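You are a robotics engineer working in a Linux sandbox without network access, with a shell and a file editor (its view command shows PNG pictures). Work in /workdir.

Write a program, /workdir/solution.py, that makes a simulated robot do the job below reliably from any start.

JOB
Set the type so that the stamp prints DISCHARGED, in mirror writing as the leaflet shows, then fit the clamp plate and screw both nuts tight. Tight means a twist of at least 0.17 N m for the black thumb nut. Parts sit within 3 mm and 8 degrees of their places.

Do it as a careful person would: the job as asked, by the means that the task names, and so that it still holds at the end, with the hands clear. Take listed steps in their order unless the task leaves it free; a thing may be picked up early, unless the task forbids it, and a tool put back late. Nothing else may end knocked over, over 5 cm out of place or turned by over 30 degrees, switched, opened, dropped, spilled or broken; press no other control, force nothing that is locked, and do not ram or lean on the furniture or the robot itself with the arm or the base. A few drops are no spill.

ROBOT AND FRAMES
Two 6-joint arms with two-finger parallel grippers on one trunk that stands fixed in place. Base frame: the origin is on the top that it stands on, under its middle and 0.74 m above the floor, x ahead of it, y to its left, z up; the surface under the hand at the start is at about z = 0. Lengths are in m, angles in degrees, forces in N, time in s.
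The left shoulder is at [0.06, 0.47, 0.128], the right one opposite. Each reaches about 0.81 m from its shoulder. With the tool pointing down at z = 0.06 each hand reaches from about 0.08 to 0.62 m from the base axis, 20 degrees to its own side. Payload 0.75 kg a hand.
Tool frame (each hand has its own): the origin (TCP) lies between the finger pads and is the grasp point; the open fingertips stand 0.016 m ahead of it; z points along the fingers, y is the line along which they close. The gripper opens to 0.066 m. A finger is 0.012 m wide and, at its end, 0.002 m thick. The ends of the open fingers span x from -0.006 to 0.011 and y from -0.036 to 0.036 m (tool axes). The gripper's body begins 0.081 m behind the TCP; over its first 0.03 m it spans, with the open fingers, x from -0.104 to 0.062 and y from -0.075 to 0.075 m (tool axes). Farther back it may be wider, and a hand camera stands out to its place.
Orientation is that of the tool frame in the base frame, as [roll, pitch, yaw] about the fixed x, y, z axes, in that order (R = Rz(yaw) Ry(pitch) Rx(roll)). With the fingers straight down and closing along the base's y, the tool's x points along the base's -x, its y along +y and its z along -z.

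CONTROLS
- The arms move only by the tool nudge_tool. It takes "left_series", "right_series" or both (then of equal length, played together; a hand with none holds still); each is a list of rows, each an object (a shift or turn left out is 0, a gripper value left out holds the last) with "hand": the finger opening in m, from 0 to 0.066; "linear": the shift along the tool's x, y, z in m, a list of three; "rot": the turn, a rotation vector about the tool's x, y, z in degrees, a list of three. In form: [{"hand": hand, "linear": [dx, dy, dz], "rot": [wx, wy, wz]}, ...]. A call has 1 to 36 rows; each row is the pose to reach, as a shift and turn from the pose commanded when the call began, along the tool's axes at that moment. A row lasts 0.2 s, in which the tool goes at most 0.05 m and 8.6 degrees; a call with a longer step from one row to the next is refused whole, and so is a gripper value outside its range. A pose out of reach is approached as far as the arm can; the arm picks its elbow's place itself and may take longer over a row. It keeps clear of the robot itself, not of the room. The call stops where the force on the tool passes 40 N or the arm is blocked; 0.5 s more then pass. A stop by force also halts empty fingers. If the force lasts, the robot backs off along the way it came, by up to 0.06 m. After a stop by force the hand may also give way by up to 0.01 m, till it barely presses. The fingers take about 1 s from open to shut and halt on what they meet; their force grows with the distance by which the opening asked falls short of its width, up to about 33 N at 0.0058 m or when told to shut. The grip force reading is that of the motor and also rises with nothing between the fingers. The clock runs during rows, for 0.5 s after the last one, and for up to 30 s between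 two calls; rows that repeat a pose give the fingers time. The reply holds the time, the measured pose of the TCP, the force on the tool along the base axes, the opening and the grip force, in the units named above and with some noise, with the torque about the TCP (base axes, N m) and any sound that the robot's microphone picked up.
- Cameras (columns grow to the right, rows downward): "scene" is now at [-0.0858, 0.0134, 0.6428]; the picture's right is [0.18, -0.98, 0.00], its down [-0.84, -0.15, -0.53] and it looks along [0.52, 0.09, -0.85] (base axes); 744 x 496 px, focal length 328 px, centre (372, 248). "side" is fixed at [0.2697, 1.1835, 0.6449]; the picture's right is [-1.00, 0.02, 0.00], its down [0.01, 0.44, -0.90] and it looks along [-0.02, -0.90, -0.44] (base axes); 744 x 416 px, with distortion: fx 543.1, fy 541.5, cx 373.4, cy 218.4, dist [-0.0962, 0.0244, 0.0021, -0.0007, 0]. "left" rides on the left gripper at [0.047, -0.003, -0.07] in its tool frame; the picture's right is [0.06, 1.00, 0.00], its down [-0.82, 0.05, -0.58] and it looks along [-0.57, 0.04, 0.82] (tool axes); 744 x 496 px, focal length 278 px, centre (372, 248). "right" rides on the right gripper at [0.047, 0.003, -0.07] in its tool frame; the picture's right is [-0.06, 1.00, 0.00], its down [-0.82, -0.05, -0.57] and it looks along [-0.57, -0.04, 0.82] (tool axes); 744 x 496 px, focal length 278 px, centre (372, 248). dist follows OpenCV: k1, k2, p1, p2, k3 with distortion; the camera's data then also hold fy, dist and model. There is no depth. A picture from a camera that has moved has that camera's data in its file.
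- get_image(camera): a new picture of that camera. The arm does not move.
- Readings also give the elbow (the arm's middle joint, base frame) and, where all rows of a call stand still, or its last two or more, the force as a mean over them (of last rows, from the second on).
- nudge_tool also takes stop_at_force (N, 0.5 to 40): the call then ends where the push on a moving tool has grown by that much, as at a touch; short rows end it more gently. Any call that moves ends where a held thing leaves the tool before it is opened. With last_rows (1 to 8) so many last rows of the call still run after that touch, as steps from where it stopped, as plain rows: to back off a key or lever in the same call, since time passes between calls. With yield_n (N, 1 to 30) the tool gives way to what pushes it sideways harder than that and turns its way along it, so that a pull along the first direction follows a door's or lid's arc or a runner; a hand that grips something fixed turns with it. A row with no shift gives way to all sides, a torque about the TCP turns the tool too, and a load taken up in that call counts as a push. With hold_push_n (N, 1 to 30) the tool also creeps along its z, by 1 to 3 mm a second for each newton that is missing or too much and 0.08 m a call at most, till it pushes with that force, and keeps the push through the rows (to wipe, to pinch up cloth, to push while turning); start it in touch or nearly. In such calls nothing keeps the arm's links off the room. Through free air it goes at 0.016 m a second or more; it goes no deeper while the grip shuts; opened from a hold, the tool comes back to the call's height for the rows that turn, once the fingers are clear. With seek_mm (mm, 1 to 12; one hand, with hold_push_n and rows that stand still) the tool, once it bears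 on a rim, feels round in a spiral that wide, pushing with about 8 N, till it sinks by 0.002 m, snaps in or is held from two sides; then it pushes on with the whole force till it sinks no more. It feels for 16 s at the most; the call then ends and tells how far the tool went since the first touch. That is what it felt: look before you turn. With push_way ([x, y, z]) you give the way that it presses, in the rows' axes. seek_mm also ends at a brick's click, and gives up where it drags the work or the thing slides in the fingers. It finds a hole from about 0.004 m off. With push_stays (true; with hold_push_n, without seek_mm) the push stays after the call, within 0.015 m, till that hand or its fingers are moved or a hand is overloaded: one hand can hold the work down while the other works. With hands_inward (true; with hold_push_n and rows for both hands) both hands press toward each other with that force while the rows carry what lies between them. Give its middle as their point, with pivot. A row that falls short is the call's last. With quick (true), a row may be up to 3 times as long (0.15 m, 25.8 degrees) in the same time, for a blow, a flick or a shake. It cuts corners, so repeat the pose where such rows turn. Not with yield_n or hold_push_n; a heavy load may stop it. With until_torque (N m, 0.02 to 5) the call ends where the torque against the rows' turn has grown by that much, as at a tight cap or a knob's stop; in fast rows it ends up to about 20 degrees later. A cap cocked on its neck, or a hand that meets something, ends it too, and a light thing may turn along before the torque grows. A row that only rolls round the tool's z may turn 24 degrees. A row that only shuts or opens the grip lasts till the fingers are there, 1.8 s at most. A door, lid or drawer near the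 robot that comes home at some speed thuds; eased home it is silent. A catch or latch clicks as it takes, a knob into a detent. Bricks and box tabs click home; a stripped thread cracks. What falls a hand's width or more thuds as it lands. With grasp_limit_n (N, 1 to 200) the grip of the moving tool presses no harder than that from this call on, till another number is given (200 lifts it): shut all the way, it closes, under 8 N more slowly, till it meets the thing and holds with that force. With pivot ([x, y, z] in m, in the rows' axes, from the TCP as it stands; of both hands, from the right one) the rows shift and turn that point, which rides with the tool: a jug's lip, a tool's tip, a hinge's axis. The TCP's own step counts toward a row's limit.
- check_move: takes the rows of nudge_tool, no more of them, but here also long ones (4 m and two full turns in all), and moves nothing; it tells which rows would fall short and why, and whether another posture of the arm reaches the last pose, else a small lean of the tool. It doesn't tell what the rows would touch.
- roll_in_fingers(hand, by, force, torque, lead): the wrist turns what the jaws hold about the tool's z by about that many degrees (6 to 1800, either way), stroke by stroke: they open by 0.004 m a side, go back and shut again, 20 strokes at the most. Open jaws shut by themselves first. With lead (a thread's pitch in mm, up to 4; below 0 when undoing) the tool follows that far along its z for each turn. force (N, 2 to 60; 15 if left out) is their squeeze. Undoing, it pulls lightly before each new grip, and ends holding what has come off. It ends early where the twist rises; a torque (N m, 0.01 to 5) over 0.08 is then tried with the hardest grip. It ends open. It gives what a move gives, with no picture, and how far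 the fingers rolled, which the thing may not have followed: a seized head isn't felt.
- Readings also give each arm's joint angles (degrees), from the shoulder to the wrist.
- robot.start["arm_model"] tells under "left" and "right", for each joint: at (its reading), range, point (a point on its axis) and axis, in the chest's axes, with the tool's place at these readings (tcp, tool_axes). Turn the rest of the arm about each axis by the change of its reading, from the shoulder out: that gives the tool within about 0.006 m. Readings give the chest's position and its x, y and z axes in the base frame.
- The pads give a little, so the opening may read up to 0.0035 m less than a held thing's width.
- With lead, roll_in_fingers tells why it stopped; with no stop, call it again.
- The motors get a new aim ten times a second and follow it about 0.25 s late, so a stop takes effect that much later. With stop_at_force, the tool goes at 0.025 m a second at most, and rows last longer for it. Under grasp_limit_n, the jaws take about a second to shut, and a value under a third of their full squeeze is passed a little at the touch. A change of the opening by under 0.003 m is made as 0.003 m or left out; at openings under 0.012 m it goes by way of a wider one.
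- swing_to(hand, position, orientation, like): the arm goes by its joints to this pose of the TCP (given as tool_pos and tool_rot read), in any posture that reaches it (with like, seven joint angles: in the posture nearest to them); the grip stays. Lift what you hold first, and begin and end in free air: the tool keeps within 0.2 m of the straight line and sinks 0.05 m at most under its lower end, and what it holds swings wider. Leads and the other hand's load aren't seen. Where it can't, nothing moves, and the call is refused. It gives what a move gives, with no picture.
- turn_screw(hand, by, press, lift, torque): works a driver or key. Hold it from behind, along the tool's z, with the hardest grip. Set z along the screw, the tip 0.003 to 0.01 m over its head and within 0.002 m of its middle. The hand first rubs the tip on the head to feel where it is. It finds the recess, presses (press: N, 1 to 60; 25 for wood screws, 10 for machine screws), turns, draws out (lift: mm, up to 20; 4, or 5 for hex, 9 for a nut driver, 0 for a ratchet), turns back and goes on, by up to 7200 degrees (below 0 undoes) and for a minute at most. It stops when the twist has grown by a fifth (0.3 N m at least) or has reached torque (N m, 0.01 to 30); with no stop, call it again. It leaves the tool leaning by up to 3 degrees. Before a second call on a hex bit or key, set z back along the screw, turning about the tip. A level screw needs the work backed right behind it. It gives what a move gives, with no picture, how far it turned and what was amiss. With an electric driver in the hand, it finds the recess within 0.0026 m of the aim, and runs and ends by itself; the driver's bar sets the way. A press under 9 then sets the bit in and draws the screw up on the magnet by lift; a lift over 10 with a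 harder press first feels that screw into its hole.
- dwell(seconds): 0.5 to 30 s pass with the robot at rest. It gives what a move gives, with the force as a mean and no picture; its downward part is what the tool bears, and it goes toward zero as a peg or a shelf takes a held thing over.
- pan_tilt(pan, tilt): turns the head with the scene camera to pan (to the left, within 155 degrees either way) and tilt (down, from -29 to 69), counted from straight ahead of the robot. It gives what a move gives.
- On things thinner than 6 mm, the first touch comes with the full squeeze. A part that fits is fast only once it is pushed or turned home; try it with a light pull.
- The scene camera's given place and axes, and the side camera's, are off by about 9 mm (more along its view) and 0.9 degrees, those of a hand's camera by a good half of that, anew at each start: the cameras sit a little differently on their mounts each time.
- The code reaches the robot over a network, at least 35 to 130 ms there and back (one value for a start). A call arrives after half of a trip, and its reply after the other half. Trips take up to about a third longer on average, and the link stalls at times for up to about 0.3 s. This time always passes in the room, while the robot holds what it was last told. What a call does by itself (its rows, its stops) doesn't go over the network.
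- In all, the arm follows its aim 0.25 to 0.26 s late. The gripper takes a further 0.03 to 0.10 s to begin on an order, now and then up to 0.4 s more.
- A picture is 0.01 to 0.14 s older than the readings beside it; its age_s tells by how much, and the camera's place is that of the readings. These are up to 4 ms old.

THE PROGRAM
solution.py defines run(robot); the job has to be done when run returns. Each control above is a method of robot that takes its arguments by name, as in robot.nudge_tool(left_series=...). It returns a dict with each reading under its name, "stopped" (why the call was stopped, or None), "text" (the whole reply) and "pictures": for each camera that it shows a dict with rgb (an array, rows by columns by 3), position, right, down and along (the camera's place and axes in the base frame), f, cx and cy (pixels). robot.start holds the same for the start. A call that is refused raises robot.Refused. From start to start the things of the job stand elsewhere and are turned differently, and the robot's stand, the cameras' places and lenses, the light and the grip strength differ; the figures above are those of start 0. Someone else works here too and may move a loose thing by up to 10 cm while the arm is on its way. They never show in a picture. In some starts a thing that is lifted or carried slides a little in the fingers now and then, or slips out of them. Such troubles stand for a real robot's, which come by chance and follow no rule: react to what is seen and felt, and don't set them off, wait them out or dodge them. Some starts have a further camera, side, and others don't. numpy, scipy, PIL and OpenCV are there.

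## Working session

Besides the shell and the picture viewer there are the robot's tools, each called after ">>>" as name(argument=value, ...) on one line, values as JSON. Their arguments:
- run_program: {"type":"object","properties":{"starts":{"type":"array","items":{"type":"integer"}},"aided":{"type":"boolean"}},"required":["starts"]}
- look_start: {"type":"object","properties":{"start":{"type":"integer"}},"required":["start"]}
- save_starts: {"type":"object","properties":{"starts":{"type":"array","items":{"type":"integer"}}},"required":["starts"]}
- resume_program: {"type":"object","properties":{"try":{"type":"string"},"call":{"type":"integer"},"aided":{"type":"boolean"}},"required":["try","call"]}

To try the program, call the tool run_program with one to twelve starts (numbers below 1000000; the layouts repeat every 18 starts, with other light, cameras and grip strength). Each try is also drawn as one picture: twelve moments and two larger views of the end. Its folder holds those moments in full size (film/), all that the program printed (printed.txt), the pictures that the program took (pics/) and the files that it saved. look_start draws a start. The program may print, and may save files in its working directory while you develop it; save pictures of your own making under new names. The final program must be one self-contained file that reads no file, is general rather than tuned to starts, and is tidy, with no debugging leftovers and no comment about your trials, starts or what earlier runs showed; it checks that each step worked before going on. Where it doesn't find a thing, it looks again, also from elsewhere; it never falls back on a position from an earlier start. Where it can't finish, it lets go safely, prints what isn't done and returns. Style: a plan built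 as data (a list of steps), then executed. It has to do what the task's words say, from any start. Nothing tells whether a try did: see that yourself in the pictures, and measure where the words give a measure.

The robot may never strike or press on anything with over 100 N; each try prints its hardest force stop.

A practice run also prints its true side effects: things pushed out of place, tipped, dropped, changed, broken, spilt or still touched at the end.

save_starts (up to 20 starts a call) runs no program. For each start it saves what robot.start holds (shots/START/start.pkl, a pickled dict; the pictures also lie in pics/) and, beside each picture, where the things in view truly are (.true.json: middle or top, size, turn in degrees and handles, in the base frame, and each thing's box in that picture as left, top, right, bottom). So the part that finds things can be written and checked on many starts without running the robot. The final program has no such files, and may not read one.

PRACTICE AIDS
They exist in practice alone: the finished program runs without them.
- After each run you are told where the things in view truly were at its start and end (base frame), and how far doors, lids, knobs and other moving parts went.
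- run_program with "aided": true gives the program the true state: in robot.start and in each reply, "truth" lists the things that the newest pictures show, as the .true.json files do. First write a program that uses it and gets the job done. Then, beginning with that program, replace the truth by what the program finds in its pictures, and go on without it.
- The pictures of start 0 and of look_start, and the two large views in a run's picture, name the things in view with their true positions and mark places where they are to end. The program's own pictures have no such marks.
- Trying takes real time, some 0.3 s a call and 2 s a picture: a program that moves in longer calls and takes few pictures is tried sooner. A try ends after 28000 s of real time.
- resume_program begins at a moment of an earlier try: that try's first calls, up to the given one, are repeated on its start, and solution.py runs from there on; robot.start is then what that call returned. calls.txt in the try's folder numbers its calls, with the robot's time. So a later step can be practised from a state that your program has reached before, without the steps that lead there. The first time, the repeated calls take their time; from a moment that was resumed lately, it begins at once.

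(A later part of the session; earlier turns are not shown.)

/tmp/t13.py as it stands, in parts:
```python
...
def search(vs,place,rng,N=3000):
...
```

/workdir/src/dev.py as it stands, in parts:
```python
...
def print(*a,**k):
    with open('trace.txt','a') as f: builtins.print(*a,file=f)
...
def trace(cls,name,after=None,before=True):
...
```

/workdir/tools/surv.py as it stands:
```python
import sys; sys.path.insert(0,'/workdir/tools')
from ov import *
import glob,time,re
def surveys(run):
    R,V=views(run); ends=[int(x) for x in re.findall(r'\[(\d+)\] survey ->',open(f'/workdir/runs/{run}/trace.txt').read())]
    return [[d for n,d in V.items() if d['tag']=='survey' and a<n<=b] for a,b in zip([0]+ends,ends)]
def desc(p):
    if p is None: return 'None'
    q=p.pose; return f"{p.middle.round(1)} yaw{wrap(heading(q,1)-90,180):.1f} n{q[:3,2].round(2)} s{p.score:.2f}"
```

```bash
cd /workdir; sed -n 300,600p parts/f_job.py; cat parts/g_run.py
```

```text
        guesses = [(grip.held, 0.03)]
        for view in views:
            scans = [scan(solid, view, tip @ grip.held, slides, 1.0) for tip in tips]
            guesses += [(pose, 0.0) for _, pose in sorted(scans, key=lambda found: -found[0])[:4]]
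        fits = [(*grip.measure(solid, views, guess, 1.2, 1.2, 3.0), bonus) for guess, bonus in guesses]
        grip.held, part.score, _ = max(fits, key=lambda found: found[1] + found[2])

    def hover(self, pose, height, doubt=False):
        """Brings the held part this high over a pose. Gives a view from there that confirms the hold, or None."""
        grip, arm = self.grip, self.grip.arm
        for attempt in range(3):
            if attempt or doubt:
                self.study_held()
            tool = grip.tool_for(pose)
            if (arm.solve(tool, margin=0) is None or arm.over(tool) is None
                    or clearance(tool, grip.width, self.others(grip.part)) < -4):
                raise Failed(f"a {grip.part.kind} has turned in the fingers")
            if norm(arm.tool[:3, 3] - tool[:3, 3]) > height + 10:
                arm.travel(shift(z=height + 22) @ tool)
                arm.synchronise()
                if not self.still_held(self.look_at_held()):
                    continue
            arm.move(shift(z=height) @ grip.tool_for(pose), step=5)
            view = self.look_at_held()
            if self.still_held(view):
                return view
        return None

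    def let_go(self):
        """Opens the jaws and lifts them clear."""
        grip, arm = self.grip, self.grip.arm
        arm.relax()
        grip.part.pose = arm.tool @ grip.held
        arm.grip(grip.opening)
        self.grip = None
        arm.move(shift(z=45) @ arm.tool, step=8)

    def put_down(self, pose):
        """Leaves the held part in this pose, and looks at it there."""
        grip, arm, part = self.grip, self.grip.arm, self.grip.part
        self.hover(pose, 10)
        arm.touch(grip.tool_for(pose)[2, 3])
        self.let_go()
        part.pose = shift(*(part.middle - part.at(pose).middle) * (1, 1, 0)) @ pose
        if part.kind == "slug" and part.upright and not part.letter:
            x, y, _ = part.middle
            views = [view for yaw in (-90, 0) for view in self.look_down(x, y, 105, (yaw, yaw + 45))]
            seen = upright_slug(views, x, y, pose[2, 3], reach=9)
            if not (seen and seen.letter):
                raise Failed("a slug's letter cannot be read")
            part.pose, part.letter = seen.pose, seen.letter
        else:
            self.see_resting(part, [self.look(arm)])

    def see_holder(self, view):
        """The holder's pose as this view shows it, in the arm's reckoning: it has a little play in its cradle."""
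        if view.score < 0.3:
            raise Failed("the board is not where it was")
        holder, score, _ = fit([(HOLDER, view.without(self.parts))], np.eye(4),
                               spread((0.5, 0.5, 0.2), (0.1, 0.1, 0.2)), FINE)
        return self.away.tool @ inv(view.tool) @ (holder if score > 0.4 else np.eye(4))

    def aim_at(self, target, height, doubt=False):
        """The tool pose that has the held part at a pose on the holder, by one picture of both from this height."""
        view = self.hover(target, height, doubt)
        if view is None:
            raise Failed(f"a {self.grip.part.kind} is not to be made out in the fingers")
        return self.see_holder(view) @ target @ inv(self.grip.held)

    def insert(self, target, rims, mm, degrees):
        """Lowers the held part to its target, aiming anew over each of the rims that are this much higher."""
        grip, arm = self.grip, self.grip.arm
        for attempt, aside in enumerate(SECOND_TRIES):
            goal = shift(*aside) @ self.aim_at(target, rims[0] + 4, doubt=attempt == 4)
            for rim in rims:
                arm.settle(shift(z=rim + 2.5) @ goal, mm, degrees, point=grip.held[:3, 3])
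                if arm.sink(goal[2, 3] + rim - 3.7) > 2 and attempt % 2:
                    arm.seek(2, 8)
                if arm.tool[2, 3] > goal[2, 3] + rim - 1.7:
                    break
            else:
                if arm.sink(goal[2, 3] - 1) < 5:
                    return
            arm.move(shift(z=rims[0] + 4) @ goal, step=3)
        raise Failed(f"a {grip.part.kind} does not go into its place")

    def see_seated(self, part, seat, views):
        """Whether the views show a part in its seat."""
        seen = fit_resting(part.at(seat), views, 0.7, 2)
        return seen.score > 0.33 and norm(seen.middle - part.at(seat).middle) < 2.5

    def straddle(self, arm, pose, opening):
        """Brings the open fingers down round something on the holder."""
        self.use(arm).travel(shift(z=30) @ pose, opening=opening)
        arm.settle(shift(z=22) @ pose, mm=(1, 1, 2), degrees=2, tries=4)
        if arm.sink(pose[2, 3]) > 4:
            raise Failed("the fingers do not get down to the holder")

    def centre(self, arm, pose):
        """Centres the open fingers on a place on the holder."""
        if arm.adrift:
            arm.synchronise()
        move = apply(self.see_holder(self.look(arm)), pose[:3, 3]) - pose[:3, 3]
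        arm.settle(shift(*move) @ pose, mm=(0.6, 0.6, 1.5), degrees=(1, 1, 5), tries=5)

    def straighten(self, index):
        """Closes the jaws gently at a slot, so that a slug that leans there drops back in."""
        slot = slot_pose(index)
        for grip, _ in itertools.islice(self.deliveries(Part("slug", slot), [], [slot], -np.inf), 1):
            self.straddle(grip.arm, grip.tool_for(slot), 45)
            self.centre(grip.arm, grip.tool_for(slot))
            grip.arm.grip(0, grasp_limit_n=12)
            grip.arm.grip(45, grasp_limit_n=200)
            grip.arm.move(shift(z=45) @ grip.arm.tool, step=8)

    def stroke(self, arm, sign, squeeze, degrees, step, torque):
        """Takes the nut on a stud and turns it on. Gives whether it resisted with this torque."""
        pose = round_nut(sign)
        pose = pose @ turn(z=-degrees / 2 - arm.roll(arm.joints_for(pose)))
        if norm(arm.tool[:3, 3] - pose[:3, 3]) > 10:
            self.straddle(arm, pose, NUT_OPENING)
        arm.twist(-degrees / 2)
        self.centre(arm, pose)
        if abs(arm.grip(0, grasp_limit_n=squeeze) - NUT_WIDTH) > 3:
            raise Failed("a nut is not on its stud")
        stopped = arm.twist(degrees / 2, step, until_torque=torque)
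        arm.grip(NUT_OPENING, grasp_limit_n=200)
        return "torque" in (stopped or "")

    # the steps

    def loose(self, kind):
        return [part for part in self.parts if part.kind == kind and not part.fitted]

    def set_letter(self, index):
        letter, slot = WORD[index], slot_pose(index)
        if sum(part.fitted for part in self.parts) > index:
            return
        for part in sorted(self.loose("slug"), key=lambda part: -part.middle[1]):
            missing = not any(other.letter == letter for other in self.loose("slug"))
            if part.middle[2] > 60 or (missing and not part.letter):
                self.fetch(part, [])
        slugs = [part for part in self.loose("slug") if part.letter == letter]
        if not slugs:
            raise Failed(f"no slug with {letter} is to be seen")
        slug = slugs[0]
        target = self.fetch(slug, same_letter(slot, letter))
        self.insert(target, [SLOT_RIM - SLOT_FLOOR], (0.35, 0.45, 1.2), 1.0)
        self.let_go()
        if not self.see_seated(slug, target, [self.look(self.away)]):
            raise Failed(f"the {letter} does not sit in its slot")
        slug.pose, slug.fitted = target, True

    def misprints(self):
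        """The slots that do not show their letter the right way up."""
        unread = list(range(len(WORD)))
        for x, z, yaw in ((0, 155, -90), (-25, 170, -45), (20, 185, -110)):
            views = [view for y in (-45, 0, 45) for view in self.look_down(x, y, z, (yaw, yaw + 25))]
            for index in list(unread):
                slot = slot_pose(index)
                pose, letter, match, _ = read_letter(views, *slot[:2, 3], SLOT_FLOOR + LETTER_Z)
                turned = wrap(heading(pose), 180 if letter in SYMMETRIC else 360)
                if match > 0.56 and letter == WORD[index] and abs(turned) < 10 and norm((pose - slot)[:2, 3]) < 1.8:
                    unread.remove(index)
            if not unread:
                break
        return unread

    def check_type(self):
        """Reads the type. From a slot on that straightening does not put right, it is taken out and set again."""
        for index in range(len(WORD)):
            self.set_letter(index)
        wrong = self.misprints()
        for index in wrong:
            self.straighten(index)
        wrong = wrong and self.misprints()
        if wrong:
            for part in self.parts:
                part.fitted = part.fitted and part.middle[1] < slot_pose(wrong[0] - 0.5)[1, 3]
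            raise Failed(f"letter {wrong[0] + 1} does not read as it should")
        self.type_read = True

    def fit_plate(self):
        """Sets the plate on the studs. After a trouble the type is uncovered and read again first."""
        plates = self.loose("plate")
        if not plates:
            raise Failed("the plate is not to be seen")
        if plates[0].middle[2] > 60:
            self.put_down(self.fetch(plates[0], homes(plates[0])[:1]))
        if not self.type_read:
            self.check_type()
        seat = shift(z=COLLAR_TOP)
        target = self.fetch(plates[0], [seat, seat @ turn(z=180)])
        self.insert(target, [SLOT_FLOOR + 28.2 - COLLAR_TOP, STUD_TOP - COLLAR_TOP], (0.4, 0.35, 1.2), (0.5, 0.4, 0.2))
        self.let_go()
        if not self.see_seated(plates[0], target, [self.look(self.away)]):
            raise Failed("the plate does not sit on its collars")
        plates[0].pose, plates[0].fitted = target, True

    def nut_on(self, sign):
        nuts = (part for part in self.parts if part.kind == "nut" and part.fitted)
        return next((nut for nut in nuts if sign * nut.middle[1] > 0), None)

    def start_nut(self, sign):
        """Sets a nut on its stud and gives it the first turn."""
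        if self.nut_on(sign):
            return
        nuts = sorted(self.loose("nut"), key=lambda nut: -sign * nut.middle[1])
        if not nuts:
            raise Failed("no nut is to be seen")
        nut = nuts[0]
        target = self.fetch(nut, [shift(0, sign * STUD_Y, STUD_TOP) @ turn(z=yaw) for yaw in range(0, 360, 20)])
        grip, arm = self.grip, self.grip.arm
        for attempt, aside in enumerate(SECOND_TRIES):
            goal = shift(*aside) @ self.aim_at(target, 6, doubt=attempt == 4)
            arm.settle(shift(z=2.5) @ goal, (0.4, 0.4, 1.2), 1.0, point=grip.held[:3, 3])
            above = arm.touch(goal[2, 3])
            if above < -1.3 or (above < 2.5 and arm.seek(2.5, 8) and arm.touch(goal[2, 3] - 2) < 2.5):
                break
            arm.move(shift(z=6) @ goal, step=3)
        else:
            raise Failed("a nut does not go onto its stud")
        nut.pose, nut.fitted, self.grip = nut_seat(sign), True, None
        arm.twist(150, until_torque=0.1)
        arm.relax()
        arm.grip(NUT_OPENING)

    def tighten_nut(self, sign):
        """Runs a nut down till it bears, tightens it, and tries it once more."""
        self.start_nut(sign)
        arm = min(self.arms.values(), key=lambda arm: (not arm.reaches(round_nut(sign)), arm is not self.away))
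        for _ in range(14):
            if self.stroke(arm, sign, *RUNNING):
                self.stroke(arm, sign, *TIGHTENING)
                self.stroke(arm, sign, *TIGHTENING)
                if self.stroke(arm, sign, *PROVING):
                    break
        else:
            raise Failed("a nut does not get tight")
        arm.move(shift(z=45) @ arm.tool, step=8)
        if not self.see_seated(self.nut_on(sign), nut_seat(sign), [self.look(arm)]):
            raise Failed("a nut does not bear on the plate")

    def lay_aside(self):
        """Puts down the part that is still held."""
        grip, arm, part = self.grip, self.grip.arm, self.grip.part
        arm.move(shift(z=max(0, 135 - arm.tool[2, 3])) @ arm.tool, step=10)
        if part.kind == "plate":
            poses = (pose for pose in homes(part) if arm.reaches(grip.tool_for(pose)))
        else:
            poses = (self.spot_for(grip, rest, lambda pose: True, [arm], 30) for rest in [np.eye(4), *RESTS[part.kind]])
        pose = next((pose for pose in poses if pose is not None), None)
        if pose is not None:
            self.put_down(pose)

    def let_be(self):
        """Leaves the working hand empty and clear of everything."""
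        arm = self.away
        if arm is None:
            return
        if self.grip and abs(arm.opening - self.grip.width) < 4:
            self.lay_aside()
        self.grip = None
        arm.grip(arm.opening + 10, grasp_limit_n=200)
        arm.move(shift(z=45 * (arm.tool[2, 3] < 130)) @ arm.tool, step=10)

    def recover(self):
        """Starts afresh after a trouble: with an empty hand and a new look at everything."""
        self.type_read = False
        self.let_be()
        if self.surveys and not self.survey():
            self.park()
            self.clear_view()
            for side in SIDES:
                self.calibrate(side)
            self.survey()


def plan():
    """The job as a list of (what it does, method, arguments)."""
    return [("find the board", Job.clear_view, ()),
            *[(f"calibrate the {side} arm", Job.calibrate, (side,)) for side in SIDES],
            ("find the parts", Job.survey, ()),
            *[(f"set letter {index + 1}, {letter}", Job.set_letter, (index,)) for index, letter in enumerate(WORD)],
            ("check the type", Job.check_type, ()),
            ("fit the clamp plate", Job.fit_plate, ()),
            ("start the right nut", Job.start_nut, (-1,)),
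            ("tighten the right nut", Job.tighten_nut, (-1,)),
            ("start the left nut", Job.start_nut, (1,)),
            ("tighten the left nut", Job.tighten_nut, (1,)),
            ("take the hands clear", Job.park, ())]


def attempt(job, name, *actions):
    """Whether the actions went through. A trouble is printed."""
    try:
        for action in actions:
            action()
        return True
    except (Failed, job.robot.Refused) as trouble:
        print(f"{name}: {trouble}")
        return False


def execute(job, steps, attempts=10):
    for number, (name, method, arguments) in enumerate(steps):
        step = functools.partial(method, job, *arguments)
        if not (attempt(job, name, step) or any(attempt(job, name, job.recover, step) for _ in range(attempts - 1))):
            any(attempt(job, "let go", job.let_be, job.park) for _ in range(3))
            print("Not done:", "; ".join(name for name, _, _ in steps[number:]))
            return


def run(robot):
    execute(Job(robot), plan())
```

```bash
cd /workdir; cat src/dev.py; ls runs | tail -30; grep -n "does not\|not to be\|:" runs/037_start225/printed.txt | head -20
```

```text
import os,resource,pickle,time,sys,traceback,cv2,numpy as np
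import stamp
np.set_printoptions(precision=2,suppress=True,linewidth=190)
class Rec:
    def __init__(s,robot):
        s._r=robot; s.start=robot.start; s.Refused=robot.Refused; s.n=0; s.log=[]; s.truth={}; s.views={}; s.tag=''
    def __getattr__(s,name):
        f=getattr(s._r,name)
        def call(**kw):
            s.n+=1
            r=f(**kw)
            if name=='get_image': s.last_truth=r.get('truth')
            s.log.append((s.n,name,{k:v for k,v in kw.items() if 'series' not in k},{k:v for k,v in r.items() if k not in('pictures','truth')}))
            return r
        return call
REC=None
_snap=stamp.Arm.snap
def meta(v):
    d={k:x for k,x in v.__dict__.items() if k not in('gradient','edge_maps','layers','rgb','free')}
    d['free']=cv2.imencode('.png',v.free)[1]; return d
def snap(a):
    v=_snap(a); v.side=a.side; v.n=a.robot.n; v.tag=a.robot.tag; v.truth=a.robot.last_truth
    os.makedirs('views',exist_ok=True); cv2.imwrite(f'views/{v.n}.png',v.rgb,[cv2.IMWRITE_PNG_COMPRESSION,1])
    a.robot.views[v.n]=meta(v); return v
stamp.Arm.snap=snap
_place=stamp.Arm.place
def place(a,v,*x,**k):
    r=_place(a,v,*x,**k); job=a.robot.job; v.mount=a.mount
    v.grip=job.grip and (job.grip.part.kind,job.grip.part.letter,job.grip.held)
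    a.robot.views[v.n]=meta(v); return r
stamp.Arm.place=place
_read=stamp.Arm.read
def read(a,reply):
    a.reply=reply; return _read(a,reply)
stamp.Arm.read=read
def dump(rec,**extra):
    pickle.dump(dict(views=list(rec.views.values()),log=rec.log,**extra),open('rec.pkl','wb'))
def view_of(d):
    rgb=cv2.imdecode(d['rgb'],-1) if 'rgb' in d else cv2.imread(f"/workdir/runs/{d['run']}/views/{d['n']}.png")
    v=stamp.View(rgb,d['focal'],d['pose']); v.free=cv2.imdecode(d['free'],-1)
    for k in d:
        if k not in('rgb','free'): setattr(v,k,d[k])
    return v
def load(run):
    R=pickle.load(open(f'/workdir/runs/{run}/rec.pkl','rb'))
    for d in R['views']: d['run']=run
    return R

def truths(R):
    out={}
    for th in [d['truth'] for d in R['views']]+[R['scene']['truth']]:
        for t in th or []:
            if 'slug' in t['name'] or 'nut' in t['name']:
                p=np.array(t['centre'])*1e3-R['H']; n=t['name'].split()[1].upper() if 'slug' in t['name'] else 'nut'
                if abs(p[1])<500: out[n,round(p[0]/8),round(p[1]/8)]=(n,p,t['yaw']+90,t['tilt'])
    L=[]
    for o in out.values():
        if all(np.linalg.norm(o[1]-l[1])>5 for l in L): L.append(o)
    return L

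# ---- tracing
def brief(x):
    if isinstance(x,stamp.Part): return f"<{x.kind} {x.letter} {x.middle.round(1)} hd{stamp.heading(x.pose):.0f} ln{stamp.lean(x.pose):.0f} s{x.score:.2f}>"
    if isinstance(x,stamp.Grip): return f"<grip {x.arm.side} ax{x.axis} op{x.opening} {brief(x.part)} held {tw(x.held)}>"
    if isinstance(x,stamp.Arm): return x.side
    if isinstance(x,stamp.View): return f"<view n{x.n} s{getattr(x,'score',0):.2f}>"
    if isinstance(x,np.ndarray) and x.shape==(4,4): return f"P{x[:3,3].round(1)}h{stamp.heading(x):.0f}l{stamp.lean(x):.0f}"
    if isinstance(x,(list,tuple)): return '['+' '.join(brief(y) for y in x)+']'
    if isinstance(x,(float,np.floating)): return f'{x:.2f}'
    return str(x)[:60]
def tw(p):
    t=stamp.log6(p); return np.r_[t[:3],np.degrees(t[3:])].round(1)
DEPTH=[0]
import builtins
def print(*a,**k):
    with open('trace.txt','a') as f: builtins.print(*a,file=f)
def loud(*a):
    print('!!',*a); builtins.print(*a)
stamp.print=loud
def trace(cls,name,after=None,before=True):
    f=getattr(cls,name)
    def g(s,*a,**k):
        rob=s.robot; t0=time.process_time()
        if before: print(' '*DEPTH[0]+f"[{rob.n}] {name} "+' '.join(brief(x) for x in a))
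        DEPTH[0]+=1; old=rob.tag; rob.tag=name
        try: r=f(s,*a,**k)
        finally: DEPTH[0]-=1; rob.tag=old
        if after: print(' '*DEPTH[0]+f"[{rob.n}] {name} -> {after(s,r,*a)}"+(f" cpu{time.process_time()-t0:.0f}" if time.process_time()-t0>3 else ''))
        return r
    g.__name__=name; setattr(cls,name,g)
def instrument():
    J=stamp.Job; A=stamp.Arm
    trace(J,'calibrate',lambda s,r,side:f"off {np.degrees(s.arms[side].offsets).round(1)} n{len(s.arms[side].sightings)}",False)
    trace(J,'survey',lambda s,r:'\n    '+'\n    '.join(brief(p) for p in s.parts if not p.fitted),False)
    pass
    trace(J,'fetch',lambda s,r,*a:brief(r)); trace(J,'take',lambda s,r,g:f'{tw(g.held)} s{g.part.score:.2f}'); trace(J,'put_down'); trace(J,'recover')
    trace(J,'see_resting',lambda s,r,p,v:brief(p)+brief(v[-1]),False)
    hd=lambda s:f"{tw(s.grip.held)} s{s.grip.part.score:.2f} w{s.grip.arm.opening:.1f} "
    trace(J,'still_held',lambda s,r,v:f"{r} "+hd(s)+brief(v),False); trace(J,'study_held',lambda s,r:hd(s),False)
    trace(A,'seek',lambda s,r,*a:f"{r} {s.tool[:3,3].round(1)} "+str([v for k,v in s.reply.items() if 'since' in k])+(s.reply['stopped'] or '')[28:60],False)
    trace(A,'twist',lambda s,r,*a:f"{a[0]:.0f} {r and r[:60]} j7 {np.degrees(s.q[5]):.1f} Mz{s.reply[s.side+'_moment'][2]} F{s.force.round(1)} {s.tool[:3,3].round(1)} w{s.opening:.1f}",False)
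    trace(J,'see_holder',lambda s,r,v:f'{tw(r)} {brief(v)}',False)
    trace(A,'lower',lambda s,r,*a:f"{r:.1f} {'STOP' if s.reply['stopped'] else ''} F{s.force.round(1)} err{(s.tool[:3,3]-a[0][:3,3]).round(1)}",False)
    trace(A,'settle',lambda s,r,*a:f"{r} {tw(inv(a[0])@s.tool)}",False)
    _ss=J.see_seated
    def ss(s,part,seat,views):
        seen=stamp.fit_resting(part.at(seat),views,0.7,2); r=_ss(s,part,seat,views)
        print(' '*DEPTH[0]+f"[{s.robot.n}] seated {r} s{seen.score:.2f} {tw(inv(seat)@seen.pose)}"); return r
    J.see_seated=ss
    trace(A,'touch',lambda s,r,*a:f"{r:.1f}",False)
    _rl=stamp.read_letter
    def rl(views,x,y,z,*a):
        r=_rl(views,x,y,z,*a)
        if sys._getframe(1).f_code.co_name=='misprints': print(f"   read {r[1]} m{r[2]:.2f} l{r[3]:.2f} hd{stamp.heading(r[0]):.0f} {(r[0][:2,3]-(x,y)).round(1)}")
        return r
    stamp.read_letter=rl
    trace(A,'allows',lambda s,r,*a:r,False)
    for n in ('straighten','check_type','fit_plate','start_nut','tighten_nut','check_all'):
        if hasattr(J,n): trace(J,n,lambda s,r,*a:'ok')
from numpy.linalg import inv,norm
def state(job):
    d={k:v for k,v in job.__dict__.items() if k!='robot'}; return d
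_play=stamp.Arm.play
def play(a,aims,*x,**k):
    q0=a.q; aim0=a.aim; r=_play(a,aims,*x,**k)
    a.robot.plays.append((a.robot.n,a.side,a.robot.tag,q0,aim0,aims[-1],a.q,len(aims),r,a.lag.copy())); return r
stamp.Arm.play=play
def save_state(job):
    rob=job.robot; job.robot=None
    for a in job.arms.values(): a.robot=None; a.finger_sightings=[]; a.reply={k:v for k,v in a.reply.items() if k not in('pictures','truth')}
    pickle.dump(job,open(f'state_{rob.n}.pkl','wb'))
    job.robot=rob
    for a in job.arms.values(): a.robot=rob
def main(robot,steps=None,attempts=None,resume=None):
    instrument(); rob=Rec(robot); rob.plays=[]
    if resume:
        job=pickle.load(open('/workdir/runs/%s/state_%d.pkl'%resume,'rb')); job.robot=rob; rob.n=resume[1]
        for a in job.arms.values(): a.robot=rob
        for p in job.parts: p.solid=stamp.SOLIDS[p.kind]
    else: job=stamp.Job(rob)
    rob.job=job
    def saving(name,f):
        def g(job,*a):
            if job.surveys: save_state(job); print(f"== [{rob.n}] {name} t={max(a.reply['t'] for a in job.arms.values()):.0f}")
            return f(job,*a)
        return g
    steps=[(n,saving(n,getattr(stamp.Job,f.__name__)),a) for n,f,a in (steps or stamp.plan())]
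    try: stamp.execute(job,steps,**({'attempts':attempts} if attempts else {}))
    except Exception: loud(traceback.format_exc()[-900:])
    finally: dump(rob,plays=rob.plays); save_state(job); print('cpu',round(time.process_time()),'rss',resource.getrusage(0).ru_maxrss//1024)

# ---- fault injection (practice only): opens the jaws in mid-carry
def inject(robot,chances,seed=0,most=None):
    rng=np.random.default_rng([seed,int(abs(sum(robot.start['left_joint angles']))*1000),int(robot.start['pictures']['scene']['rgb'].sum())%100000])
    S=dict(grip=None,left=None,count={})
    inner=stamp.Arm.play
    def play(a,aims,opening=None,**k):
        g=a.robot.job.grip
        if g is None or g.arm is not a or opening is not None or k: return inner(a,aims,opening,**k)
        if g is not S['grip']:
            kind=g.part.kind
            go=rng.random()<chances.get(kind,0) and S['count'].get(kind,0)<(most or {}).get(kind,99)
            S.update(grip=g,left=int(rng.integers(6,26 if kind=='nut' else 36)) if go else None)
        if S['left'] is None: return inner(a,aims)
        if S['left']>len(aims):
            S['left']-=len(aims); return inner(a,aims)
        n=max(S['left'],1); S['left']=None; S['count'][g.part.kind]=S['count'].get(g.part.kind,0)+1
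        inner(a,aims[:n]); inner(a,[a.aim]*4,g.width+(12 if g.part.kind=='slug' else 5)); inner(a,[a.aim]*4,0)
        loud(f'DROP {g.part.kind} {g.part.letter} at {g.part.at(a.tool@g.held).middle.round()} w{a.opening:.0f}')
        a.lose_command()
        return 'dropped on purpose'
    stamp.Arm.play=play

def inject_over_holder(robot,chance,most,seed=0):
    rng=np.random.default_rng([seed,int(abs(sum(robot.start['left_joint angles']))*1000)])
    S=dict(grip=None,go=False,count=0)
    inner=stamp.Arm.play
    def play(a,aims,opening=None,**k):
        g=a.robot.job.grip
        if g is None or g.arm is not a or opening is not None or k or g.part.kind!='slug': return inner(a,aims,opening,**k)
        if g is not S['grip']: S.update(grip=g,go=rng.random()<chance and S['count']<most)
        P=np.array([a.tool_at(q)[:3,3] for q in aims]); zone=np.flatnonzero((abs(P[:,0])<35)&(abs(P[:,1])<80)&(P[:,2]>128))
        if not S['go'] or not len(zone): return inner(a,aims)
        n=int(rng.choice(zone))+1; S['go']=False; S['count']+=1
        inner(a,aims[:n]); inner(a,[a.aim]*4,g.width+12); inner(a,[a.aim]*4,0)
        print(f'!! DROP {g.part.kind} {g.part.letter} at {g.part.at(a.tool@g.held).middle.round()} w{a.opening:.0f}')
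        a.lose_command()
        return 'forced'
    stamp.Arm.play=play
030_start112
030_start114
030_start116
031_start126
031_start131
031_start133
031_start135
031_start137
031_start139
032_start180
032_start185
032_start187
032_start189
032_start191
032_start193
033_start198
033_start200
033_start202
033_start204
033_start208
033_start213
034_start200
035_start198
036_start208
037_start218
037_start219
037_start223
037_start225
037_start227
037_start245
1:set letter 1, D: the right arm did not get through: forced
2:set letter 1, D: a slug does not go into its place
3:set letter 1, D: a slug is not where it was
4:set letter 1, D: the right arm did not get through: forced
5:set letter 1, D: the right arm did not get through: forced
6:set letter 1, D: the right arm did not get through: forced
7:Not done: set letter 1, D; set letter 2, I; set letter 3, S; set letter 4, C; set letter 5, H; set letter 6, A; set letter 7, R; set letter 8, G; set letter 9, E; set letter 10, D; check the type
```

```bash
cd /workdir; cat /tmp/t13.py | head -70; wc -l runs/037_start225/trace.txt; grep -n "insert\|hover\|sink\|settle" runs/037_start225/trace.txt | head -60 | cut -c1-170
```

```text
import sys; sys.path[:0]=['/workdir/tools','/tmp']
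from t12 import *
ROUGH=Solid(SLUG.boxes,step=4.0)
def merits(views,poses,blur):
    total=np.zeros(len(poses),np.float32); P=np.float32(ROUGH.points); T=np.float32(ROUGH.tangents)
    for view in views:
        c=np.float32(inv(view.pose)@poses); Rt=c[:,:3,:3].transpose(0,2,1)
        px=view.pixels(P@Rt+c[:,None,:3,3]); al=view.pixels((P+T)@Rt+c[:,None,:3,3])-px
        eye=-(c[:,None,:3,3]@c[:,:3,:3]); q=(P+0.004*eye)[:,:,None]
        vis=~((q>ROUGH.boxes[:,:3])&(q<ROUGH.boxes[:,3:6])).all(3).any(2)
        d=np.round(np.arctan2(-al[...,0],al[...,1])/np.pi*8).astype(int)%8
        px=np.clip(px+.5,0,view.size-1).astype(int)
        total+=(view.edge_map(blur)[d,px[...,1],px[...,0]]*vis).sum(1)/vis.sum(1)
    return total/len(views)
def jolts(rng,n,mm,deg):
    m=np.tile(np.eye(4),(n,1,1)); m[:,:3,:3]=Rotation.from_rotvec(rng.normal(0,deg,(n,3)),degrees=True).as_matrix(); m[:,:3,3]=rng.normal(0,mm,(n,3))
    return shift(z=14)@m@shift(z=-14)
def search(vs,place,rng,N=3000):
    views=best_views(vs,place,3)
    if len(views)<2: return None
    poses=shift(*place)@shift(z=-14)@jolts(rng,N,4,200)
    for scale in np.geomspace(1,.15,7):
        poses=poses[np.argsort(-merits(views,poses,2))[:30]]
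        poses=np.vstack([poses,(poses[:,None]@jolts(rng,20,2.5*scale,12*scale)).reshape(-1,4,4)])
    m=merits(views,poses,2); p=Part('slug',poses[m.argmax()])
    c=adjoint(shift(z=14))
    p.pose,p.score,_=fit([(SLUG,v) for v in best_views(vs,place,5)],p.pose,c@spread(2,6)@c.T,((5,2),(3,1),(3,.6)))
    p.m=m.max(); p.red=red_tip(p,vs); return p
if __name__=='__main__':
  print(len(ROUGH.points))
  for run,p,k in CASES[int(sys.argv[1])::2]:
    t0=time.process_time(); rng=np.random.default_rng(0)
    S=surveys(run); vs=[view_of(d) for d in S[k]]; known=[q for q in find_parts(vs) if norm(q.middle[:2]-p[:2])>15]; vs=[v.without(known) for v in vs]
    F=[]
    for g,n in zip(GROUNDS,(25,25,6,0,10)):
        C=[c for c in cands(vs,g,ON_SIDE,11) if can_rest(*c[1][:2],g[0]) and all(norm(c[1][:2]-q.middle[:2])>18 for q in known)][:n]
        F+=[search(vs,c[1]-(0,0,2),rng) for c in C]
    F=sorted(filter(None,F),key=lambda f:-f.m)
    print(run,k,f'{time.process_time()-t0:.0f}s',' | '.join(f"{'*' if norm(f.middle-p)<7 else ''}{f.middle.round().astype(int).tolist()} ln{lean(f.pose):.0f} m{f.m:.2f} s{f.score:.2f} r{f.red:.2f}" for f in F[:3]),[i for i,f in enumerate(F) if norm(f.middle-p)<7],flush=True)
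236 runs/037_start225/trace.txt
26:  [61] settle -> True [ 0.4 -0.2  1.2  0.5  0.4  0.1]
28:  [62] settle -> True [-0.1 -0.7  0.3 -0.   0.  -0.2]
56:  [113] settle -> True [-0.2  0.4 -0.5  0.1 -0.1 -0.2]
58:  [115] settle -> True [ 0.6 -0.4  0.6 -0.1  0.3  0.1]
64:[131] settle -> False [  1.2   4.1 -12.   -1.2   2.1   0.3]
68:[143] settle -> False [  3.5   3.7 -10.3   0.2   1.3   0.2]
73:[157] settle -> False [ 5.1  2.4 -9.7  0.3  1.1  0.1]
77:[169] settle -> False [ 5.9  2.1 -9.8 -0.   1.6 -0. ]
84:[192] settle -> False [ 7.2 -3.9 -9.8 -0.4  1.7 -0.4]
91:[216] settle -> False [ 8.9  2.8 -7.4  0.3  1.  -0.1]
97:[233] settle -> False [ 9.1  3.1 -7.7 -0.1  0.5 -0.5]
130:  [288] settle -> True [-0.2  0.4  1.7 -0.6  0.1 -0.3]
132:  [291] settle -> True [ 0.7 -0.3  0.4 -0.5  0.3 -0.2]
160:  [342] settle -> False [ 2.1  0.9  1.7 -0.2  0.2 -0.4]
162:  [344] settle -> True [ 0.1  0.4 -0.2  0.   0.3  0.5]
175:  [367] settle -> True [-0.6  0.1 -0.3 -0.4 -0.5 -0.2]
177:  [369] settle -> True [ 0.  -1.2 -0.4  0.6  0.6 -0.5]
191:  [394] settle -> True [ 0.2  0.3  0.8 -0.1  0.4  0. ]
193:  [396] settle -> True [ 0.5  0.6 -1.  -1.1  0.6 -0.3]
228:  [457] settle -> True [ 0.5  0.2  0.   0.   0.7 -0. ]
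230:  [458] settle -> True [-0.3 -0.9 -0.3  0.1 -0.3 -0.2]
```

```bash
cd /workdir; python - <<'E'
import glob,re,numpy as np
rows=[]
for f in sorted(glob.glob('runs/0[23]*/trace.txt')):
    for l in open(f):
        m=re.search(r'settle -> (\w+) \[(.*)\]',l)
        if m:
            v=np.array(m.group(2).split(),float); rows.append((np.linalg.norm(v[:3]),f.split('/')[1],l.strip()))
rows.sort(reverse=True); print(len(rows))
for r in rows[:22]: print(round(r[0],1),r[1],r[2])
E
sed -n 50,100p runs/037_start225/trace.txt | cut -c1-150
```

```text
2612
12.8 037_start225 [192] settle -> False [ 7.2 -3.9 -9.8 -0.4  1.7 -0.4]
12.7 037_start225 [131] settle -> False [  1.2   4.1 -12.   -1.2   2.1   0.3]
12.3 037_start225 [233] settle -> False [ 9.1  3.1 -7.7 -0.1  0.5 -0.5]
11.9 037_start225 [216] settle -> False [ 8.9  2.8 -7.4  0.3  1.  -0.1]
11.6 037_start225 [169] settle -> False [ 5.9  2.1 -9.8 -0.   1.6 -0. ]
11.5 037_start225 [143] settle -> False [  3.5   3.7 -10.3   0.2   1.3   0.2]
11.2 037_start225 [157] settle -> False [ 5.1  2.4 -9.7  0.3  1.1  0.1]
8.8 027_start0 [739] settle -> False [ 1.2  6.2 -6.1 -0.2 -0.5 -0.7]
8.1 027_start24 [649] settle -> False [-1.5  0.5 -7.9 -0.2 -1.4  0.1]
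7.1 027_start0 [725] settle -> False [-3.1 -1.3 -6.2 -0.7 -0.5  0.5]
6.7 027_start0 [686] settle -> False [-0.8  0.7 -6.6 -0.1 -0.9 -0. ]
6.4 027_start24 [674] settle -> False [-0.5  0.3 -6.4 -0.4 -0.6  0. ]
6.1 027_start0 [711] settle -> False [-1.9 -0.6 -5.8 -0.5 -0.6  0.3]
4.3 027_start24 [518] settle -> False [ 1.9  0.6 -3.8  0.1 -0.4  0.1]
4.3 033_start213 [474] settle -> False [-2.3  1.8 -3.1 -0.1 -0.3  0.1]
3.9 027_start0 [455] settle -> False [-2.7 -0.5  2.8  0.5 -0.6  0.1]
3.9 021_start8 [610] settle -> False [-1.4 -0.8  3.5 -0.2  0.4  0.1]
3.7 031_start135 [300] settle -> False [ 2.9  1.7  1.5 -0.4  0.6  0. ]
3.2 021_start8 [651] settle -> False [ 2.  -1.2 -2.2 -0.   0.3 -0.2]
3.1 021_start8 [129] settle -> False [-1.4  0.  -2.8  0.   0.1  0. ]
3.0 021_start9 [287] settle -> False [-0.3  0.  -3.  -0.   0.1 -0.1]
3.0 027_start0 [151] settle -> False [-0.6  0.2  2.9 -0.1 -0.2  0.1]
[101] fetch <slug D [  89.5 -222.1   24. ] hd-11 ln0 s0.97> [P[  0.  -60.7  72. ]h0l0]
 [103] allows -> True
 [104] allows -> True
 [104] take <grip right ax0 op26.0 <slug D [  89.5 -222.1   24. ] hd-11 ln0 s0.97> held [  0.3   0.1  33.2 127.2 127.2  -0.3]>
  [108] see_resting -> <slug D [  89.3 -222.    24. ] hd-11 ln0 s0.69><view n108 s0.80>
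  [110] see_resting -> <slug D [  89.2 -222.1   23.9] hd-11 ln0 s0.66><view n110 s0.78>
  [113] settle -> True [-0.2  0.4 -0.5  0.1 -0.1 -0.2]
  [114] lower -> -1.6  F[ 0.2 -0.1  2. ] err[-0.1 -0.1 -1.6]
  [115] settle -> True [ 0.6 -0.4  0.6 -0.1  0.3  0.1]
 [118] take -> [  -0.9   -0.1   33.7 -126.9 -126.9    0.8] s0.49
[118] fetch -> P[  0.  -60.7  72. ]h0l0
[121] still_held -> True [  -0.9   -0.1   33.7 -126.9 -126.9    0.8] s0.43 w14.8 <view n121 s0.72>
[123] still_held -> True [  -0.9    0.    33.7 -127.  -126.9    1. ] s0.48 w14.8 <view n123 s0.73>
[123] see_holder -> [-0.2 -0.2 -0.2 -0.1 -0.  -0. ] <view n123 s0.73>
[131] settle -> False [  1.2   4.1 -12.   -1.2   2.1   0.3]
[132] lower -> 15.8  F[ 0.2 -0.3 22.8] err[ 1.1  5.5 15.8]
[135] still_held -> True [  -1.5   -0.1   33.6 -127.1 -127.     0.6] s0.39 w14.8 <view n135 s0.72>
[135] see_holder -> [-0.2  0.1 -0.2 -0.1 -0.1 -0.1] <view n135 s0.72>
[143] settle -> False [  3.5   3.7 -10.3   0.2   1.3   0.2]
[144] lower -> 15.0  F[ 1.8  2.  23.9] err[ 0.8  3.8 15. ]
[146] seek -> True [  4.  -51.3 125.1] []
[149] still_held -> True [  -1.5   -0.1   33.6 -127.1 -127.     0.6] s0.35 w14.8 <view n149 s0.72>
[149] see_holder -> [-0.1 -0.8 -0.2 -0.1 -0.2 -0.1] <view n149 s0.72>
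[157] settle -> False [ 5.1  2.4 -9.7  0.3  1.1  0.1]
[158] lower -> 14.7  F[ 1.9  1.2 21.4] err[ 0.8  3.6 14.7]
[161] still_held -> True [  -1.8   -0.1   33.6 -127.2 -127.1    0.3] s0.35 w14.8 <view n161 s0.72>
[161] see_holder -> [-0.2 -0.8 -0.1 -0.1 -0.2 -0. ] <view n161 s0.72>
[169] settle -> False [ 5.9  2.1 -9.8 -0.   1.6 -0. ]
[170] lower -> 14.2  F[ 2.5  1.3 22.3] err[ 1.2  4.2 14.2]
[172] seek -> True [  3.1 -50.3 124.1] []
[179] study_held -> [ -7.4   0.   29.2 118.  117.8  18.3] s0.39 w14.8 
[182] still_held -> True [ -7.3   0.   29.3 118.  117.8  18.3] s0.53 w14.8 <view n182 s0.73>
[184] still_held -> True [ -7.2   0.   29.3 117.9 117.8  18.4] s0.36 w15.0 <view n184 s0.73>
[184] see_holder -> [-0.7 -0.4  0.3 -0.1 -0.1  0.1] <view n184 s0.73>
[192] settle -> False [ 7.2 -3.9 -9.8 -0.4  1.7 -0.4]
[193] lower -> 16.0  F[-1.1 -0.2 19.3] err[ 0.5  5.7 16. ]
[197] still_held -> False [ -7.2   0.   29.3 117.9 117.8  18.4] s0.36 w14.8 <view n197 s0.74>
[203] study_held -> [-11.3   0.   26.2 108.3 108.2  32.8] s0.46 w14.8 
[206] still_held -> True [-11.1  -0.   26.3 108.5 108.4  32.5] s0.56 w14.8 <view n206 s0.74>
[208] still_held -> True [-10.7   0.   26.5 108.6 108.5  32.3] s0.59 w14.8 <view n208 s0.72>
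[208] see_holder -> [-0.  -0.5  0.6 -0.1  0.  -0.1] <view n208 s0.72>
[216] settle -> False [ 8.9  2.8 -7.4  0.3  1.  -0.1]
[217] lower -> 15.9  F[-1.5 -4.3 19.7] err[ 2.1  4.9 15.9]
[219] seek -> True [  5.4 -58.3 121.6] []
[223] still_held -> True [ -9.8   0.1  26.8 108.9 108.9  31.8] s0.53 w14.8 <view n223 s0.74>
[225] still_held -> True [ -9.6   0.1  26.9 109.  109.   31.6] s0.57 w14.8 <view n225 s0.70>
[225] see_holder -> [-0.6 -0.3  0.5 -0.  -0.   0. ] <view n225 s0.70>
[233] settle -> False [ 9.1  3.1 -7.7 -0.1  0.5 -0.5]
[234] lower -> 16.3  F[ 0.  -4.4 21.6] err[ 2.4  4.2 16.3]
!! set letter 1, D: a slug does not go into its place
[235] recover 
```

```bash
cd /workdir; grep -n -B6 -A4 "\[686\] settle" runs/027_start0/trace.txt | cut -c1-150; grep -n -B6 -A4 "\[649\] settle" runs/027_start24/trace.txt | cut -c1-150; cat /tmp/t12.py | head -30; cat tools/mont.py | head -30
```

```text
402-    [670] settle -> True [ 0.5 -0.1  0.3 -0.1  0.2  0.2]
403-   [673] take -> [   0.3    0.    17.4  -90.3 -155.6    0.3] s0.33
404-  [673] fetch -> P[  0. -98.  95.]h100l0
405-  [676] still_held -> True [   0.4    0.    17.5  -90.3 -155.6    0.2] s0.31 w22.8 <view n676 s0.78>
406-  [678] still_held -> True [  0.6   0.   17.5  90.3 155.6  -0.1] s0.31 w22.8 <view n678 s0.77>
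407-  [678] see_holder -> [-0.4 -0.6 -0.4 -0.2 -0.1  0. ] <view n678 s0.77>
408:  [686] settle -> False [-0.8  0.7 -6.6 -0.1 -0.9 -0. ]
409-   [687] lower -> 9.4 STOP F[ 0.1 -1.   0.6] err[0.1 0.  9.4]
410-  [687] touch -> 8.4
411-  [688] seek -> False [ -1.7 -85.6 120.4] [[-0.0018, 0.0105, 0.0]]
412-  [692] still_held -> False [  0.6   0.   17.5  90.3 155.6  -0.1] s0.31 w22.8 <view n692 s0.76>
368-    [633] settle -> True [-0.2  0.  -0.3  0.6  0.1 -0.1]
369-   [636] take -> [  0.8   0.1  19.  155.4 -89.5   0.2] s0.36
370-  [636] fetch -> P[  0. -98.  95.]h-80l0
371-  [639] still_held -> True [  0.8   0.1  19.1 155.5 -89.5   0.3] s0.30 w22.7 <view n639 s0.77>
372-  [641] still_held -> True [  1.1   0.1  19.  155.5 -89.5   0.5] s0.38 w22.7 <view n641 s0.77>
373-  [641] see_holder -> [-0.2 -0.5 -0.6 -0.2 -0.1 -0.1] <view n641 s0.77>
374:  [649] settle -> False [-1.5  0.5 -7.9 -0.2 -1.4  0.1]
375-   [650] lower -> 9.3 STOP F[-0.1 -1.1  0.7] err[-0.1  0.1  9.3]
376-  [650] touch -> 8.3
377-  [651] seek -> False [ -0.1 -91.8 121.7] [[-0.0016, 0.0021, -0.0003]]
378-  [655] still_held -> False [  1.1   0.1  19.  155.5 -89.5   0.5] s0.38 w23.0 <view n655 s0.76>
import sys; sys.path.insert(0,'/workdir/tools')
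from surv import *
import stamp
def edge_scores(solid, view, pose, moves, blur=2):
    points, _, normals = view.edges(solid, pose)
    if len(points) < 10: return np.full(len(moves),-1.0)
    some = slice(None, None, 1 + len(points) // 100)
    direction = np.round(np.arctan2(normals[some, 1], normals[some, 0]) / np.pi * 8).astype(int) % 8
    to_camera = (inv(view.pose) @ moves @ pose).astype(np.float32)
    local = points[some].astype(np.float32) @ to_camera[:, :3, :3].transpose(0, 2, 1) + to_camera[:, None, :3, 3]
    pixels = np.clip(view.pixels(local) + 0.5, 0, view.size - 1).astype(int)
    return view.edge_map(blur)[direction, pixels[..., 1], pixels[..., 0]].mean(1)
def cands(views,ground,rest,height):
    level,x,y=ground
    top=top_view(views,x,y,level+height,1)
    m,t=outline_matches(top,SLUG,rest,range(0,360,10))
    return [(m[p[1],p[0]],top.on_level(p,level+height),t[p[1],p[0]]) for p in summits(m,6,0.05,400)]
CASES=[('037_start218',(79,-51,20),k) for k in (-1,-2,-3,-4)]+[('037_start227',(-130,19,16),k) for k in (-2,-3,-4)]+[('037_start225',(-5,-61,87),k) for k in (1,2)]
if __name__=='__main__':
  for run,p,k in CASES:
    S=surveys(run); vs=[view_of(d) for d in S[k]]; known=find_parts(vs); vs=[v.without(known) for v in vs]
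    out=''
    for g in GROUNDS:
        for rest,h in ((ON_SIDE,11),(ON_EDGE,18)):
            C=[c for c in cands(vs,g,rest,h) if can_rest(*c[1][:2],g[0]) and all(norm(c[1][:2]-q.middle[:2])>18 for q in known)]
            r=next((f'{g[0]:.0f}/{h}:#{i}({c[0]:.2f},d{norm(c[1][:2]-p[:2]):.0f}) ' for i,c in enumerate(C) if norm(c[1][:2]-p[:2])<10),'')
            out+=r
    # red
    print(run,k,len(known),out)
import sys,cv2,numpy as np,argparse
a=argparse.ArgumentParser(); a.add_argument('out'); a.add_argument('files',nargs='+'); a.add_argument('-c',type=int,default=2); a.add_argument('-s',type=float,default=1); a.add_argument('--crop',default=None); a.add_argument('--flip',action='store_true')
a=a.parse_args()
ims=[]
for f in a.files:
    im=cv2.imread(f)
    if a.crop:
        x0,y0,x1,y1=map(int,a.crop.split(',')); im=im[y0:y1,x0:x1]
    if a.flip: im=im[::-1,::-1]
    im=cv2.resize(im,None,fx=a.s,fy=a.s,interpolation=cv2.INTER_CUBIC if a.s>1 else cv2.INTER_AREA)
    cv2.putText(im,f.split('/')[-1][:-4],(3,14),0,0.5,(255,0,255),1)
    ims.append(im)
h=max(i.shape[0] for i in ims); w=max(i.shape[1] for i in ims)
n=(len(ims)+a.c-1)//a.c
o=np.zeros((n*h,a.c*w,3),np.uint8)
for k,im in enumerate(ims): o[k//a.c*h:k//a.c*h+im.shape[0],k%a.c*w:k%a.c*w+im.shape[1]]=im
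cv2.imwrite(a.out,o)
```

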